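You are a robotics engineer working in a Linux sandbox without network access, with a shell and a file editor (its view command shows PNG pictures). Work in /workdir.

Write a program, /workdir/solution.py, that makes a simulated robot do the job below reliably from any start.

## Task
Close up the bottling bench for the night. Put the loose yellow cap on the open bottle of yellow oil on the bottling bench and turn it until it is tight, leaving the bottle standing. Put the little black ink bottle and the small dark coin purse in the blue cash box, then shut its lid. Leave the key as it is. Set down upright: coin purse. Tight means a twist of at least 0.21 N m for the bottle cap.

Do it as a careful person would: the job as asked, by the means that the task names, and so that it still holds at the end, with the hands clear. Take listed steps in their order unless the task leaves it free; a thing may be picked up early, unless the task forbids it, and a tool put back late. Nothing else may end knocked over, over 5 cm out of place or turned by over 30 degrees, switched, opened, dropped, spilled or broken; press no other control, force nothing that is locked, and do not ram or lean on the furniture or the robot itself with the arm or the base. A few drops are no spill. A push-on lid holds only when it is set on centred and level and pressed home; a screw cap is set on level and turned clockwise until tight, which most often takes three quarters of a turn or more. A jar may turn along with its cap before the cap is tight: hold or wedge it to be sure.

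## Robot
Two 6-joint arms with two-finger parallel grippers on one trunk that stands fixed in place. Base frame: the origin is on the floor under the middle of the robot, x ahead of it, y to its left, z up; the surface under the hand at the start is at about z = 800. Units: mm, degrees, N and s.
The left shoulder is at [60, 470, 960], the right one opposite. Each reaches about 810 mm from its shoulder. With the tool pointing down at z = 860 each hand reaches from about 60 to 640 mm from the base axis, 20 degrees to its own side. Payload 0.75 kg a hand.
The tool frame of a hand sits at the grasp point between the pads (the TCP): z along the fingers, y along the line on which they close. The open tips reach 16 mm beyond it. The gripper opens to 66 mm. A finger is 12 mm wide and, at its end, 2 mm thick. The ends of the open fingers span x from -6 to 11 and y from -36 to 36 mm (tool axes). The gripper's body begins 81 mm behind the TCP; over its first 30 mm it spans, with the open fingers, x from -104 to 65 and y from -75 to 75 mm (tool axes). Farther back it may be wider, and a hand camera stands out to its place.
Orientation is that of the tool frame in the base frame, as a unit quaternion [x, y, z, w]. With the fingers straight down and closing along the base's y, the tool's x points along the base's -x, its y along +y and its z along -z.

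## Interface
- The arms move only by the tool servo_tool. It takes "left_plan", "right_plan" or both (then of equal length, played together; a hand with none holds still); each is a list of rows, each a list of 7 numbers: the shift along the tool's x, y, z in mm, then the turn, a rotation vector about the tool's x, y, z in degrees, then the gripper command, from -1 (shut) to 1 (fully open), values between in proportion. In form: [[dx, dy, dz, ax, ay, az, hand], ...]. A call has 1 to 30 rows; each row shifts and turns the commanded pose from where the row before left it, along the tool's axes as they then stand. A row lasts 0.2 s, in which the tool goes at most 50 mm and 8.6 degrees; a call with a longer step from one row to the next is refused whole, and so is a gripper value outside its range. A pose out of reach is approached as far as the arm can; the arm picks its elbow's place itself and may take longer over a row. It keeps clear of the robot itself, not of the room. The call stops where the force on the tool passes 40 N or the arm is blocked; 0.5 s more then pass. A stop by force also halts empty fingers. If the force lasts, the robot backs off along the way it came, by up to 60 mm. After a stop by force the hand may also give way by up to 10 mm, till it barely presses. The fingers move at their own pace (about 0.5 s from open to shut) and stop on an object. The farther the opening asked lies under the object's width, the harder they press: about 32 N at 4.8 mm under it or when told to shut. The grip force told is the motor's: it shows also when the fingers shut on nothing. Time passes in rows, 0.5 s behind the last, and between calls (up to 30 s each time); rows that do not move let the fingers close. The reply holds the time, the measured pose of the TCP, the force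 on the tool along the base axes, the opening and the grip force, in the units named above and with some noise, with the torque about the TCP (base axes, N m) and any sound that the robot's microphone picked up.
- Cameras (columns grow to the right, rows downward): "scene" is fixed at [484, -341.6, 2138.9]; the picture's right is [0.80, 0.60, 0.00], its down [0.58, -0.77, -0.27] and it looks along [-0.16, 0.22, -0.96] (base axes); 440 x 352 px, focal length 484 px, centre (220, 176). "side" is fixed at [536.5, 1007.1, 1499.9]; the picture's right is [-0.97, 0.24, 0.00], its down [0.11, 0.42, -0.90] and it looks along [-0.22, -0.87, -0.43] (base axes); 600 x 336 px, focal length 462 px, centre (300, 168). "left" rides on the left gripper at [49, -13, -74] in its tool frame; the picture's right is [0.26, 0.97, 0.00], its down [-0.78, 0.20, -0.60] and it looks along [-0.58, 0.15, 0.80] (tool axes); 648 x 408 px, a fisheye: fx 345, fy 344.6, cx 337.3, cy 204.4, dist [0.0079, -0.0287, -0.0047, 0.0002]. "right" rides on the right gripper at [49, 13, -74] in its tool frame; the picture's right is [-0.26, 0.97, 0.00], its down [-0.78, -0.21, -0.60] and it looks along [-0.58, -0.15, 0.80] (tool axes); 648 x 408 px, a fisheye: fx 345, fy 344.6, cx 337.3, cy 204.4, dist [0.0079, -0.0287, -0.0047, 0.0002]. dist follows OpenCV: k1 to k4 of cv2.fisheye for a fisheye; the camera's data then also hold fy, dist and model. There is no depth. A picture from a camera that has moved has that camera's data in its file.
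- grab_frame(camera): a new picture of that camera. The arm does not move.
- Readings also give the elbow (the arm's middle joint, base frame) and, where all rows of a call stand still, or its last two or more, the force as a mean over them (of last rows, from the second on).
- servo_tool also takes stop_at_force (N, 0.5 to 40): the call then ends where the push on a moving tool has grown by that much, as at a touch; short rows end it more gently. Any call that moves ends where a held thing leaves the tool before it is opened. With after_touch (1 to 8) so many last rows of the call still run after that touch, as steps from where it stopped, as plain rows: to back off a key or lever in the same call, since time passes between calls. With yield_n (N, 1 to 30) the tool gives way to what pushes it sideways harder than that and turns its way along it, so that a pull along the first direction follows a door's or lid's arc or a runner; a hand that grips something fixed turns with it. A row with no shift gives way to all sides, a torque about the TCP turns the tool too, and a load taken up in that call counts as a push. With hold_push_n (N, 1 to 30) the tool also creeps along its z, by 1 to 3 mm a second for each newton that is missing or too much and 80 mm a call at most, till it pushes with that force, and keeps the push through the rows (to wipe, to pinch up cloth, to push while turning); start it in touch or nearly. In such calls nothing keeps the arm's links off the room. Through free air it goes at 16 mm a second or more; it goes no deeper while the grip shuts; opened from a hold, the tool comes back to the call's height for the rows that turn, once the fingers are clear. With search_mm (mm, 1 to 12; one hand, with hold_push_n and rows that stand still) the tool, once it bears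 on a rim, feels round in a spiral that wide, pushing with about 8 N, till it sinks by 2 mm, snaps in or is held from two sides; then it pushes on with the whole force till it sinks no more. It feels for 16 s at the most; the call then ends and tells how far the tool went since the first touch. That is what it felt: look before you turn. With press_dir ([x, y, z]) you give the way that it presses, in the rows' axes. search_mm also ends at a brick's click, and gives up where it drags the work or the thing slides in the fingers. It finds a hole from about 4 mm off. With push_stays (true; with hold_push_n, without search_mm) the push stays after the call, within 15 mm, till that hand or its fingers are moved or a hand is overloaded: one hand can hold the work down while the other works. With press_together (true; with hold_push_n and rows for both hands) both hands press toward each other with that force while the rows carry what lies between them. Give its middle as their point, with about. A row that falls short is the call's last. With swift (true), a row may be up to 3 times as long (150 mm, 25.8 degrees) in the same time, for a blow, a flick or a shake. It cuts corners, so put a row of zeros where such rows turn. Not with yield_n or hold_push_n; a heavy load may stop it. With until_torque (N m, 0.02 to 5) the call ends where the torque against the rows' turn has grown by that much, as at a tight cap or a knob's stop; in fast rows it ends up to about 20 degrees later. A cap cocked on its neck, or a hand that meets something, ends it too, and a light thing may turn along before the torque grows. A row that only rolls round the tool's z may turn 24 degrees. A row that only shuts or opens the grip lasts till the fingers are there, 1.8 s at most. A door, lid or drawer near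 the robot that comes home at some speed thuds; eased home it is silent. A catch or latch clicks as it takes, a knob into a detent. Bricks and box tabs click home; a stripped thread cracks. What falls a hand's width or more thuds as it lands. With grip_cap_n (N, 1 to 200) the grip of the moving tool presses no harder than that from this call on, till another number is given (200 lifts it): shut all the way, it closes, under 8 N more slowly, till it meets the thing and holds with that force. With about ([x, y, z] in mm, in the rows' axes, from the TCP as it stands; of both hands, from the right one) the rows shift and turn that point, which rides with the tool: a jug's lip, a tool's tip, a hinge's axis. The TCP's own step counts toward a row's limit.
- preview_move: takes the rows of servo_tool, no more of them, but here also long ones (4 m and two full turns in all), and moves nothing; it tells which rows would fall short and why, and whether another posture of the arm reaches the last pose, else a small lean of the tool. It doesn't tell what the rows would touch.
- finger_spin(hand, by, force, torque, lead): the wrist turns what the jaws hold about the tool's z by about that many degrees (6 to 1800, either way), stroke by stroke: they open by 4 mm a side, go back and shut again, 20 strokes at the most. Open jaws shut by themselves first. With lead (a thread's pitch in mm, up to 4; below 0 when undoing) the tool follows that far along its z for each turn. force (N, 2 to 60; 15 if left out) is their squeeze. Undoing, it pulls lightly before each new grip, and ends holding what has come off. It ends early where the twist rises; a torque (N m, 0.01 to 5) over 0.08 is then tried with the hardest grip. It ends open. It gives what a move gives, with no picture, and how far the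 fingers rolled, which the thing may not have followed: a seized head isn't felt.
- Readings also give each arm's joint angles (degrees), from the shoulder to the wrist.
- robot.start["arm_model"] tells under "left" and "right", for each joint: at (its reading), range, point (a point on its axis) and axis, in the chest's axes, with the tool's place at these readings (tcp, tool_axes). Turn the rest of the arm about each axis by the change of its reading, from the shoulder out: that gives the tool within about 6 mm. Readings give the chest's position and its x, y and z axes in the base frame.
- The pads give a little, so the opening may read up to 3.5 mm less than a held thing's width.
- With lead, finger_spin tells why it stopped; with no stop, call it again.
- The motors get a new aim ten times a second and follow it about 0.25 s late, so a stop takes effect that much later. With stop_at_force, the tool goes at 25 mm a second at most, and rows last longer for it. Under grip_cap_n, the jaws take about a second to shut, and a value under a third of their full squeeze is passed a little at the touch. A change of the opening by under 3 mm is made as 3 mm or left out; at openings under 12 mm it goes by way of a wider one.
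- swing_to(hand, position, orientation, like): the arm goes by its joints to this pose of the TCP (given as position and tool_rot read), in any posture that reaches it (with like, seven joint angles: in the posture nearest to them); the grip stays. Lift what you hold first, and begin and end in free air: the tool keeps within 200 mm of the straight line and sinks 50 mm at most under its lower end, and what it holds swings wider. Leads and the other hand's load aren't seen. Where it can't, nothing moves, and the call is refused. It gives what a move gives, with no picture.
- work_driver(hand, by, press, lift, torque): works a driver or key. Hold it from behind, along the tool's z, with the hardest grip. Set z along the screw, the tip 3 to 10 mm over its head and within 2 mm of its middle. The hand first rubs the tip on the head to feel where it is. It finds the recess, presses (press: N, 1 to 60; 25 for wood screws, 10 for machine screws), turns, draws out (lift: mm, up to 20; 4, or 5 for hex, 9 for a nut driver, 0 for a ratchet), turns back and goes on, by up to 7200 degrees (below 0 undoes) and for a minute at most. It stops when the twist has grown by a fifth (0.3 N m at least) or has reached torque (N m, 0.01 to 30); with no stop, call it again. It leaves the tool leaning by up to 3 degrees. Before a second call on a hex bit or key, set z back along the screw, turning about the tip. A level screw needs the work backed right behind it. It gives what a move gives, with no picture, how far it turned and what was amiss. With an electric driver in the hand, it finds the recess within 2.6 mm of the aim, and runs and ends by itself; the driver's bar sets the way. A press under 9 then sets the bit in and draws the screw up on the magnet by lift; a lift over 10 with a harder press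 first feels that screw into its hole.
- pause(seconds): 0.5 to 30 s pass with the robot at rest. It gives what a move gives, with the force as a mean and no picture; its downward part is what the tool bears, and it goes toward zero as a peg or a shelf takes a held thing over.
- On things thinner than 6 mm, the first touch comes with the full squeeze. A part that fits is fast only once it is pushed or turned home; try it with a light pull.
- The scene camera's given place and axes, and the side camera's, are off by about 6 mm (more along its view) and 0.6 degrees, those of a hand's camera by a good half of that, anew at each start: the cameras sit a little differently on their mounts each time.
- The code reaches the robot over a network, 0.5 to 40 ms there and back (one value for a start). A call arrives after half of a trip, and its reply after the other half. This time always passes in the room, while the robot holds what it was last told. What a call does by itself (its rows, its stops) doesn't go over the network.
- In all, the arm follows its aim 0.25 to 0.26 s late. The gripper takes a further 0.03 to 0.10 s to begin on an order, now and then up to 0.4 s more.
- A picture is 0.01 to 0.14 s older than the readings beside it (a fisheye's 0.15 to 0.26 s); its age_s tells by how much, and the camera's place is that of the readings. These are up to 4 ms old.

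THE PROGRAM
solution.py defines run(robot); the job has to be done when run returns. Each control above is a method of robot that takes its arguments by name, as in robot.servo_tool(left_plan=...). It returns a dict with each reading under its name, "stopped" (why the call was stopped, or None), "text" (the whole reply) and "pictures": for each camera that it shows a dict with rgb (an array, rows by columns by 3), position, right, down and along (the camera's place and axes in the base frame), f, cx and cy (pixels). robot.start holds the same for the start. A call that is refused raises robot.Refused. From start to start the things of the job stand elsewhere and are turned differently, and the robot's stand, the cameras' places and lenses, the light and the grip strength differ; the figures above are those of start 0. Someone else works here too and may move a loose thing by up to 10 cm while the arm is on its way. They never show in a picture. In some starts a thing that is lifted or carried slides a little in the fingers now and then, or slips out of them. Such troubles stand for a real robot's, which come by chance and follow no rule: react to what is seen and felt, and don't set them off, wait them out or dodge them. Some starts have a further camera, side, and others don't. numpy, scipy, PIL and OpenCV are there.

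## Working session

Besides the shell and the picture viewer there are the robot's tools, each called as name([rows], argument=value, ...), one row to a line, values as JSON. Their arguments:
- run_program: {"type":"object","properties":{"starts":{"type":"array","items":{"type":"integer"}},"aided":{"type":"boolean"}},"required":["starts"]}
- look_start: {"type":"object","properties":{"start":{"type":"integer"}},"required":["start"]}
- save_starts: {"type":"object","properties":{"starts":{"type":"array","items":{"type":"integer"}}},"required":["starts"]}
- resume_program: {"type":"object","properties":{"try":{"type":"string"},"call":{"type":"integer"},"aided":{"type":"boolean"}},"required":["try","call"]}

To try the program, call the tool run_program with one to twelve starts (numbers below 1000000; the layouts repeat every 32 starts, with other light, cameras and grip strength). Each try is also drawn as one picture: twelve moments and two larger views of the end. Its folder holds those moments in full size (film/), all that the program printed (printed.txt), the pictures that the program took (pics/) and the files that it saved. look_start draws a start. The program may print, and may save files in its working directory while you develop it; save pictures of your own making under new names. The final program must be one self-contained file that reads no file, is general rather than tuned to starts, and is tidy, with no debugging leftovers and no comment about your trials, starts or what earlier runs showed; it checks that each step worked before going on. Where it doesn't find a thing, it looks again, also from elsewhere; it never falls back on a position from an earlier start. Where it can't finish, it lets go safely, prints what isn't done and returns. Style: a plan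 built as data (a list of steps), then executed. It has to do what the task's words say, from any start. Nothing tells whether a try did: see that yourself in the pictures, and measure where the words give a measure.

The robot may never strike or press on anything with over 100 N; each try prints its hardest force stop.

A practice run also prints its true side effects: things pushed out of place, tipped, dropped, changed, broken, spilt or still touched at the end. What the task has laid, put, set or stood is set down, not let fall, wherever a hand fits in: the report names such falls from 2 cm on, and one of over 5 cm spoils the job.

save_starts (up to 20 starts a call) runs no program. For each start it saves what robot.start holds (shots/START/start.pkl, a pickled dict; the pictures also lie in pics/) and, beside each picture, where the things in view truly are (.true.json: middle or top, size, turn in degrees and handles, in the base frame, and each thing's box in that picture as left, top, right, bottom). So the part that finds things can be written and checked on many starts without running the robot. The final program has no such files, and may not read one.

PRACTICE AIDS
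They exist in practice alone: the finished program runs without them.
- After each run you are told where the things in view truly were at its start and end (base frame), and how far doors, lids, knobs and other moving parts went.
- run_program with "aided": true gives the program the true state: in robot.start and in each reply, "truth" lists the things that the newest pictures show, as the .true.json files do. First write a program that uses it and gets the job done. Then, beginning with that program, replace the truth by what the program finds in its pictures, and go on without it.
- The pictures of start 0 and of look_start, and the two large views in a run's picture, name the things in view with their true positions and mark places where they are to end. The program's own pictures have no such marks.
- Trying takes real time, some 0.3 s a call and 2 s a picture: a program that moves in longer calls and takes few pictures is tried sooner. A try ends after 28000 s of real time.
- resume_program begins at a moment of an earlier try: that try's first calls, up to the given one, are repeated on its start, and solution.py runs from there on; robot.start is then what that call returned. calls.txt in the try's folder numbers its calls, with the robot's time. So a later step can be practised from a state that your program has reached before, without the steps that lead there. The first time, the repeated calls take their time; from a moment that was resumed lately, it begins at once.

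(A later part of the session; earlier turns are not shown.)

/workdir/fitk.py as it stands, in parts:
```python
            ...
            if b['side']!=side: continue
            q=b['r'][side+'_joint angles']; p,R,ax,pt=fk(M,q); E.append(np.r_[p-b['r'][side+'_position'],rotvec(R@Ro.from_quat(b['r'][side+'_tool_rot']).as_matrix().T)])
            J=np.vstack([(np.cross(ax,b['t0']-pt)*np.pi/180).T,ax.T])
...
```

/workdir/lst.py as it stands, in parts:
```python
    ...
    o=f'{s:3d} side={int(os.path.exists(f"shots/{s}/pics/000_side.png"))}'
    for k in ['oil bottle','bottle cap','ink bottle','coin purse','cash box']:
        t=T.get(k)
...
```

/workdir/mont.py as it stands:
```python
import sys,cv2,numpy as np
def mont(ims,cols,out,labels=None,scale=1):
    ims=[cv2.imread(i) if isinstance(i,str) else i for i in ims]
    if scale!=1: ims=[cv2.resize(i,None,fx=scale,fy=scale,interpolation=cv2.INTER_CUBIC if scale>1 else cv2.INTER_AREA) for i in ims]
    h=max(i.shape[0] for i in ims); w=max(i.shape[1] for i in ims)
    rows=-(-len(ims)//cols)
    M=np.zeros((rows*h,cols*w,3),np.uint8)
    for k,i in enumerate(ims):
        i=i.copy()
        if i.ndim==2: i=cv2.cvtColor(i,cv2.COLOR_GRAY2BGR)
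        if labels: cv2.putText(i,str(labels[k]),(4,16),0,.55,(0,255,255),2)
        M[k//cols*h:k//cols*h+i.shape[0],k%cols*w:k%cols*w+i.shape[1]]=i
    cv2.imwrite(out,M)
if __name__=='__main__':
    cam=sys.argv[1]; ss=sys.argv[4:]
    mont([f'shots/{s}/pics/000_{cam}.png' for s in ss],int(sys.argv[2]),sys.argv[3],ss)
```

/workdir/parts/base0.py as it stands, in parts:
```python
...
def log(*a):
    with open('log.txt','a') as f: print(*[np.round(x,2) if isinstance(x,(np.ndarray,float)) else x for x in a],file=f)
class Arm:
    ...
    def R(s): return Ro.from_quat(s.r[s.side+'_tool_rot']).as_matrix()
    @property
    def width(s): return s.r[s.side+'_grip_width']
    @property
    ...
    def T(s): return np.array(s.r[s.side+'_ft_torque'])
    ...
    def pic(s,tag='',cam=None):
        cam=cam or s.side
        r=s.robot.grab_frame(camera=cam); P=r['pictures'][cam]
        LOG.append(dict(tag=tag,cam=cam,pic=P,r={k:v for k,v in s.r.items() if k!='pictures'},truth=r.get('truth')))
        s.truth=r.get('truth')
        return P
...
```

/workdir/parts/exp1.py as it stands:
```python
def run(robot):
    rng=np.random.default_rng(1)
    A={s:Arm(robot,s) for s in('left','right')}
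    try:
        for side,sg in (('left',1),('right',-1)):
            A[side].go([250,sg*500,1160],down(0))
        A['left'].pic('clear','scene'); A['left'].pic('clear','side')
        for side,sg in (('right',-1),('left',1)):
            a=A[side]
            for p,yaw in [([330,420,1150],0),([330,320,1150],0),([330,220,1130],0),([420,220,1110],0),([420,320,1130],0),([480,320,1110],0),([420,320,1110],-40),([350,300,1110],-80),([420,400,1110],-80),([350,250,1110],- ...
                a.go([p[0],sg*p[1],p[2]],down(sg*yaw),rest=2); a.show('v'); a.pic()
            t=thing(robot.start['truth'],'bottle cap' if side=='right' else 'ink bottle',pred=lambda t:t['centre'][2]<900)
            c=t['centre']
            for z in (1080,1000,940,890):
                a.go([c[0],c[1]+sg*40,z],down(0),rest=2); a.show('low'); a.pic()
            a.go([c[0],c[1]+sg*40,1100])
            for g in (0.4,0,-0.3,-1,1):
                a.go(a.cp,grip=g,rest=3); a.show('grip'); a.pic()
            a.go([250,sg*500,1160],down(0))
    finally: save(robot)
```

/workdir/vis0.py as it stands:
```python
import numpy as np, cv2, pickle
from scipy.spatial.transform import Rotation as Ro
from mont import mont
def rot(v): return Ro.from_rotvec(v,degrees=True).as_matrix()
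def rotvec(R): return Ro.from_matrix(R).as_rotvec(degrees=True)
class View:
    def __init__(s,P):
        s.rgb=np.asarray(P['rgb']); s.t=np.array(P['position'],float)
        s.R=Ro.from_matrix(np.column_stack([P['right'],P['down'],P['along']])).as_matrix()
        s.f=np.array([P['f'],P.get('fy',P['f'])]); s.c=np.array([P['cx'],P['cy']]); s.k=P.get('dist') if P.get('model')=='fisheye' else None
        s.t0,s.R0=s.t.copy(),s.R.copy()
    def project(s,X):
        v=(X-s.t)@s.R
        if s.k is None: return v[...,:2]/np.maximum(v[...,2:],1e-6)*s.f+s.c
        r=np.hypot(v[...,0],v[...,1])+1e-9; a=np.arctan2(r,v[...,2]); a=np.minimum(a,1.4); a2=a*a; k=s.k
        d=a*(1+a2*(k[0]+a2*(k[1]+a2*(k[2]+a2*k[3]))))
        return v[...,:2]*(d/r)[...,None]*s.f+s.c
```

View /workdir/v/a.png

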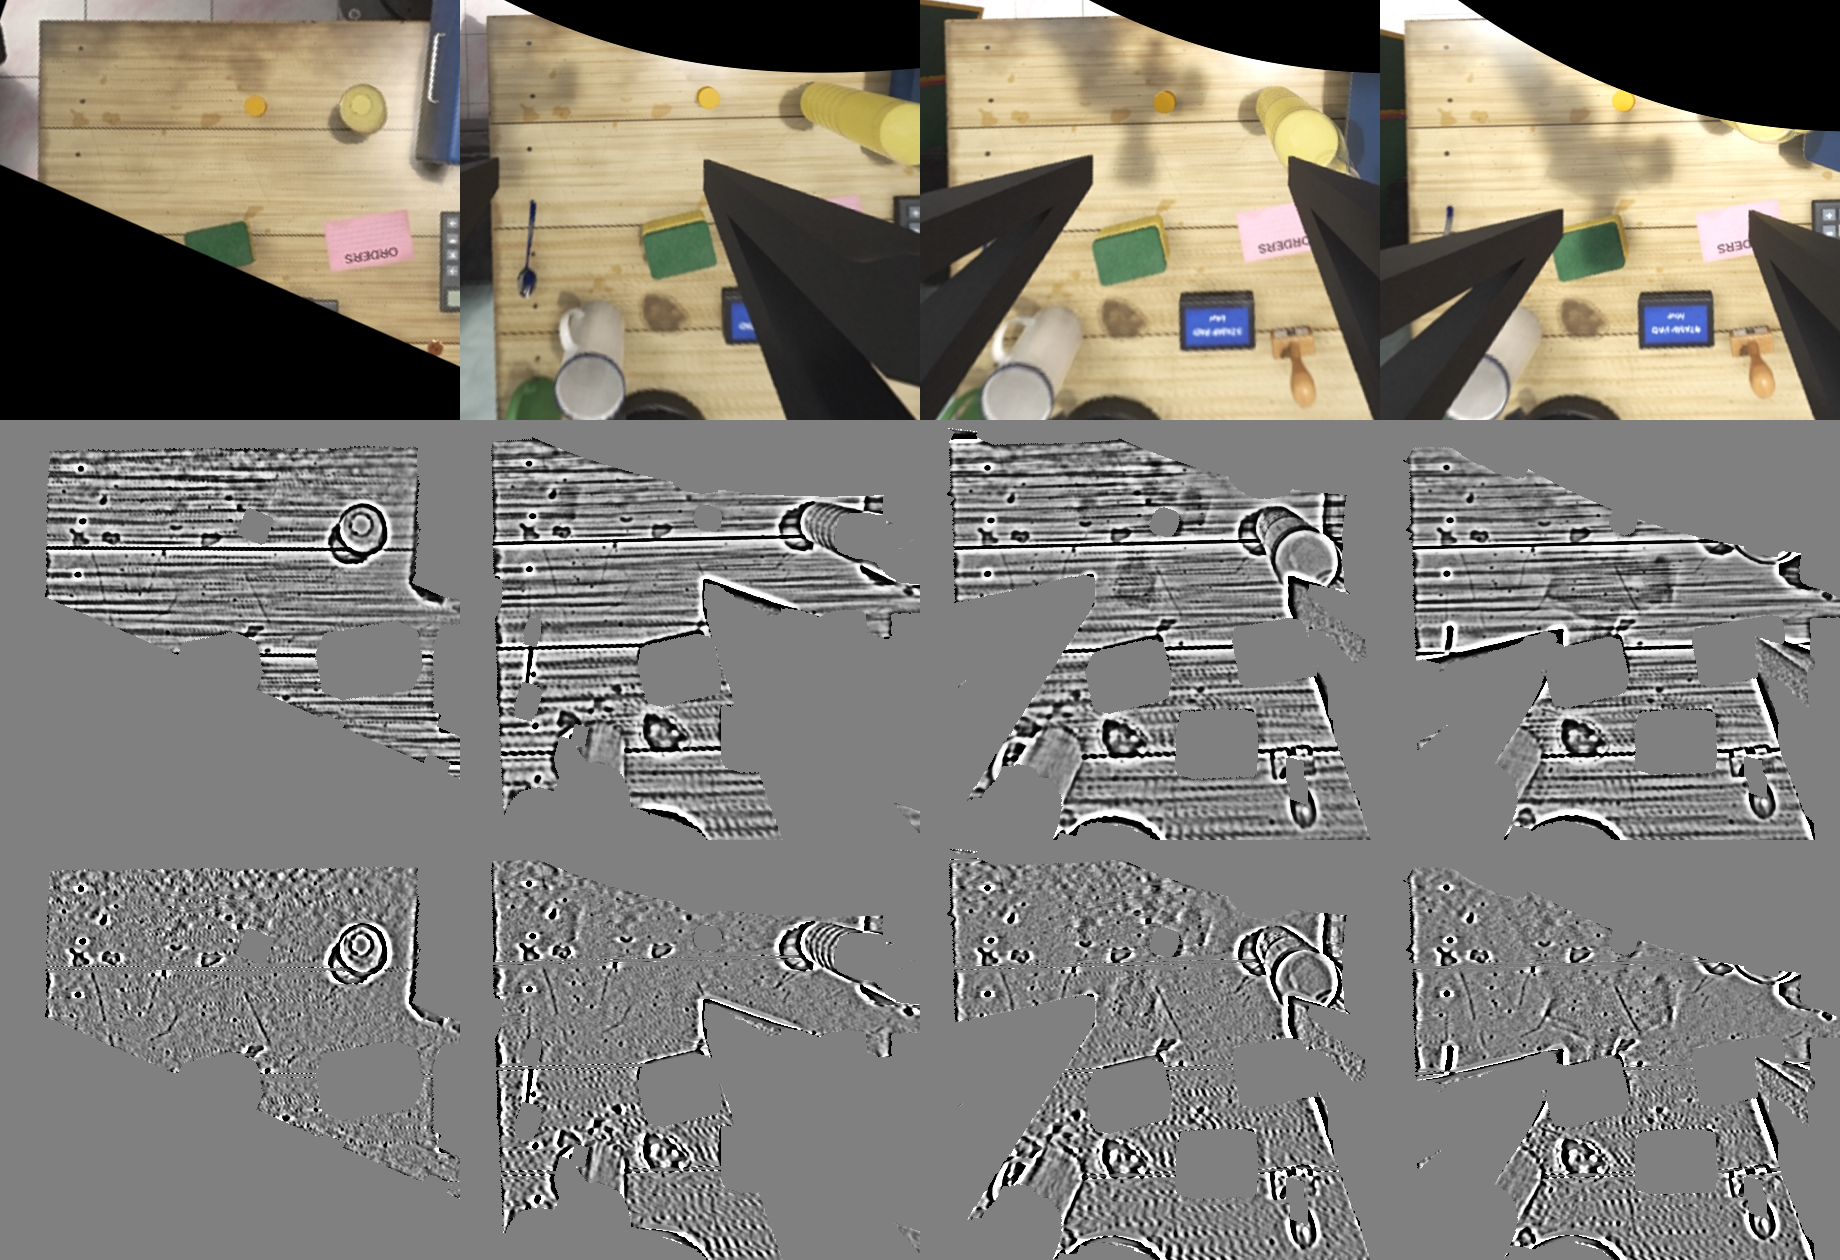

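```bash
cd /workdir; cat > fitfinger.py <<'E'
from vis0 import *
import glob
from scipy.optimize import least_squares
np.set_printoptions(precision=2,suppress=True,linewidth=200)
def edges(img,uv,n,reach):
    s=np.arange(-reach-2,reach+2.1,0.5); P=(uv[:,None]+n[:,None]*s[None,:,None]).astype(np.float32)
    v=cv2.remap(img,P,None,cv2.INTER_LINEAR,borderMode=cv2.BORDER_REPLICATE)
    g=v[:,4:]-v[:,:-4]; g=cv2.GaussianBlur(g,(5,1),1); k=g[:,1:-1].argmax(1)+1; i=np.arange(len(k))
    a,b,c=g[i,k-1],g[i,k],g[i,k+1]; d=np.clip((a-c)/(2*(a-2*b+c)-1e-9),-1,1)
    return s[2:-2][k]+d*.5,b
def model(g,w):
    x1,x0,z,y0,a,b,c,th,yb=g; P=[];T=[]
    for sg in(-1,1):
        for A,B,n,o in(([x1+a*2,y0+th+c*2,z-2],[x1+a*28,y0+th+c*28,z-28],10,1),([x0+2,y0,z],[x1-2,y0,z],5,1),([x0-b*36,y0+yb*36,z-36],[x0-b*2,y0+yb*2,z-2],10,1)):
            A=np.array(A);B=np.array(B); p=np.linspace(A,B,n)+[0,w/2,0]
            P.append(p*[1,sg,1]); T.append(np.tile((B-A)*[1,sg,1]*sg,(n,1))/np.linalg.norm(B-A))
    return np.vstack(P),np.vstack(T)
S=[]
def add(key,P,r,side):
    v=View(P); p=np.array(r[side+'_position']); R=Ro.from_quat(r[side+'_tool_rot']).as_matrix()
    v.t0=v.t=(v.t-p)@R; v.R0=v.R=R.T@v.R; v.w=r[side+'_grip_width']; v.img=np.minimum(v.rgb.max(2),255).astype(np.float32); v.key=key; v.side=side; S.append(v)
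for f in sorted(glob.glob('shots/*/start.pkl')):
    st=pickle.load(open(f,'rb'))
    for side in('left','right'): add((int(f.split('/')[1]),side),st['pictures'][side],st,side)
for s in(3,14,15):
    for l in pickle.load(open(f'runs/004_start{s}/data.pkl','rb'))['log'][2:]:
        if 40<l['r'][l['cam']+'_grip_width']<60 or l['r'][l['cam']+'_position'][2]<1000: add((s,l['cam']),l['pic'],l['r'],l['cam'])
keys=sorted({v.key for v in S}); X={k:np.zeros(6) for k in keys}
for side in('left','right'): print(side,np.mean([v.t0 for v in S if v.side==side],0),np.std([v.t0 for v in S if v.side==side],0))
g=np.array([6,-6,16,0,.3,0,.2,2,0.])
def setp(v,x): v.t=v.t0+x[:3]; v.R=rot(x[3:])@v.R0
def res(v,x,g):
    setp(v,x); return ((v.project(model(g,v.w)[0])-v.e)*v.n).sum(1)*v.ok
for reach in(25,20,10,6,4,3):
    for v in S:
        setp(v,X[v.key]); P,T=model(g,v.w); uv=v.project(P); t=v.project(P+T*.1)-uv; t/=np.linalg.norm(t,axis=1)[:,None]; v.n=t[:,::-1]*[1,-1]
        d,st=edges(v.img,uv,v.n,reach); v.e=uv+v.n*d[:,None]; v.ok=st>25
    for it in range(4):
        n=9+6*len(keys); H=np.zeros((n,n)); b=np.zeros(n); rr=[]
        for v in S:
            x=X[v.key]; r=res(v,x,g); J=np.array([(res(v,x+e[9:],g+e[:9])-r)/1e-3 for e in np.eye(15)*1e-3]).T
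            w=1/(1+(r/(reach/5))**2)/.5**2; I=np.r_[0:9,9+6*keys.index(v.key)+np.arange(6)]
            H[np.ix_(I,I)]+=J.T@(J*w[:,None]); b[I]+=J.T@(r*w); rr+=list(r[v.ok])
        for i,k in enumerate(keys):
            I=9+6*i+np.arange(6); w=1/np.array([2.5]*3+[.3]*3)**2; H[I,I]+=w; b[I]+=w*X[k]
        H[range(9),range(9)]+=1
        d=-np.linalg.solve(H,b); g=g+d[:9]
        for i,k in enumerate(keys): X[k]=X[k]+d[9+6*i:15+6*i]
    print(reach,np.round(g,3).tolist(),np.median(np.abs(rr)),len(rr))
print(np.std(list(X.values()),0))
for k in keys:
    if k[0] in(3,14,15): print(k,X[k])
for side in('left','right'):
    t=[v.t0+X[v.key][:3] for v in S if v.side==side]; print(np.mean(t,0),np.std(t,0))
E
python3 fitfinger.py
```

```text
left [ 48.91 -12.05 -74.  ] [0.27 0.15 0.22]
right [ 47.51  11.94 -73.12] [0.16 0.17 0.17]
25 [8.399, -2.192, 16.264, 0.235, 0.228, 0.274, 0.334, 2.933, 0.075] 0.4715331987289044 4487
20 [8.074, -1.495, 16.425, -0.011, 0.21, 0.351, 0.403, 3.293, 0.097] 0.17368590742657608 4502
10 [8.059, -1.416, 16.345, -0.018, 0.205, 0.362, 0.419, 3.266, 0.101] 0.1375772986060586 4464
6 [8.064, -1.375, 16.273, -0.044, 0.205, 0.364, 0.42, 3.338, 0.102] 0.12637392586276716 4441
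4 [8.055, -1.378, 16.278, -0.042, 0.205, 0.363, 0.42, 3.354, 0.101] 0.12336991829691864 4427
3 [8.04, -1.375, 16.271, -0.045, 0.206, 0.363, 0.419, 3.406, 0.101] 0.12230215713770698 4420
[2.41 2.37 3.12 0.19 0.16 0.21]
(3, 'left') [ 0.6   1.41  2.62  0.22  0.35 -0.55]
(3, 'right') [-5.81  3.05  0.85  0.41  0.14  0.04]
(14, 'left') [ 0.36  0.42  3.37  0.09 -0.11 -0.13]
(14, 'right') [ 1.35 -0.66 -1.38  0.51 -0.49 -0.39]
(15, 'left') [-1.07 -1.13 -2.97  0.06  0.02 -0.42]
(15, 'right') [ 0.16  0.26 -0.96  0.28 -0.04 -0.21]
[ 48.4  -12.26 -73.34] [1.78 1.95 2.8 ]
[ 47.76  13.49 -73.67] [2.74 2.09 2.96]
```

```bash
cd /workdir; cat > colors.py <<'E'
from vis0 import *
import glob,json
np.set_printoptions(precision=2,suppress=True,linewidth=200)
def chroma(rgb):
    c=np.log(cv2.GaussianBlur(rgb.astype(np.float32),(0,0),.8)+6)
    return np.dstack([c[...,0]-c[...,1],c[...,2]-c[...,1],c[...,1]])
out={}
for f in sorted(glob.glob('shots/*/start.pkl')):
    st=pickle.load(open(f,'rb'))
    for cam in('scene','left','right'):
        v=View(st['pictures'][cam]); C=chroma(v.rgb); u,w,g=C[...,0],C[...,1],C[...,2]
        m=(u>-.03)&(u<.35)&(w<-.12)&(w>-.8)&(g>np.log(80)); wood=np.median(C[m],0); k='scene' if cam=='scene' else 'hand'
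        out.setdefault((k,'wood'),[]).append(wood)
        if cam!='scene': out.setdefault((k,'finger'),[]).append(np.median(C[240:300,570:600].reshape(-1,3) if cam=='right' else C[240:300,100:130].reshape(-1,3),0)-wood)
        for t in json.load(open(f.replace('start.pkl',f'pics/000_{cam}.true.json')))['things']:
            if 'box' not in t or t['name'] not in('oil bottle','bottle cap','ink bottle','coin purse','cash box') or t['centre'][2]>1000: continue
            l,tp,r,b=t['box']; P=(C[max(tp,0):b,max(l,0):r]-wood).reshape(-1,3)
            if len(P)<30: continue
            sc={'oil bottle':-(P[:,1]+3*P[:,0]),'bottle cap':-P[:,1],'cash box':P[:,1]-P[:,0]}.get(t['name'],-P[:,2])
            out.setdefault((k,t['name']),[]).append(np.median(P[sc>=np.quantile(sc,.65)],0))
for k,v in sorted(out.items()): print(k,len(v),*[np.quantile(np.array(v)[:,i],[0,.1,.5,.9,1]) for i in range(3)])
E
python3 colors.py; python3 - <<'E'
import sys; sys.path.insert(0,'/workdir')
from mont import *
a=cv2.imread('shots/3/pics/000_side.png')[0:150,40:400]; b=cv2.imread('shots/20/pics/000_side.png')[0:200,0:300]; c=cv2.imread('shots/11/pics/000_side.png')[0:150,200:560]; d=cv2.imread('shots/9/pics/000_side.png')[0:150,60:400]
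e=cv2.imread('shots/2/pics/000_scene.png')[60:260,0:360]; f=cv2.imread('shots/7/pics/000_side.png')[0:150,50:410]
mont([a,c,d,f,b,e],2,'v/a.png',scale=2.2)
E
```

```text
('hand', 'bottle cap') 52 [-0.05  0.05  0.08  0.13  0.18] [-1.12 -1.02 -0.8  -0.62 -0.01] [-0.4  -0.2   0.04  0.09  0.11]
('hand', 'cash box') 68 [-0.47 -0.44 -0.38 -0.33 -0.02] [0.04 0.59 0.64 0.69 0.74] [-1.68 -1.08 -0.64 -0.48 -0.43]
('hand', 'coin purse') 65 [-0.27 -0.    0.05  0.07  0.1 ] [-0.08  0.17  0.22  0.29  0.56] [-1.78 -1.6  -1.42 -1.22 -0.21]
('hand', 'finger') 76 [-0.13 -0.11 -0.09 -0.05 -0.02] [0.13 0.23 0.28 0.32 0.38] [-1.95 -1.88 -1.49 -1.32 -0.13]
('hand', 'ink bottle') 54 [-0.06 -0.02 -0.    0.01  0.05] [0.03 0.05 0.09 0.14 0.24] [-1.38 -1.32 -1.23 -1.18 -1.06]
('hand', 'oil bottle') 65 [-0.38 -0.04 -0.01  0.01  0.02] [-0.47 -0.41 -0.29 -0.07  0.59] [-1.09 -0.3  -0.13 -0.    0.22]
('hand', 'wood') 76 [0.01 0.06 0.09 0.12 0.18] [-0.32 -0.28 -0.25 -0.22 -0.21] [4.73 5.09 5.24 5.33 5.41]
('scene', 'bottle cap') 33 [0.1  0.11 0.13 0.16 0.16] [-0.95 -0.9  -0.74 -0.57 -0.54] [-0.46 -0.23  0.03  0.07  0.12]
('scene', 'cash box') 38 [-0.42 -0.35 -0.3  -0.28 -0.26] [0.56 0.57 0.6  0.64 0.69] [-1.02 -0.65 -0.5  -0.42 -0.35]
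('scene', 'coin purse') 38 [-0.07 -0.02  0.01  0.03  0.05] [0.16 0.19 0.22 0.26 0.29] [-1.73 -1.52 -1.33 -1.18 -1.1 ]
('scene', 'ink bottle') 38 [-0.05 -0.04 -0.01  0.    0.01] [0.04 0.06 0.09 0.13 0.2 ] [-1.34 -1.23 -1.12 -0.98 -0.53]
('scene', 'oil bottle') 38 [-0.06 -0.05 -0.04 -0.03 -0.02] [-0.3  -0.26 -0.21 -0.17 -0.14] [-0.33 -0.2   0.14  0.18  0.22]
('scene', 'wood') 38 [0.06 0.09 0.11 0.14 0.18] [-0.31 -0.3  -0.28 -0.25 -0.24] [4.76 4.88 4.99 5.06 5.17]
```

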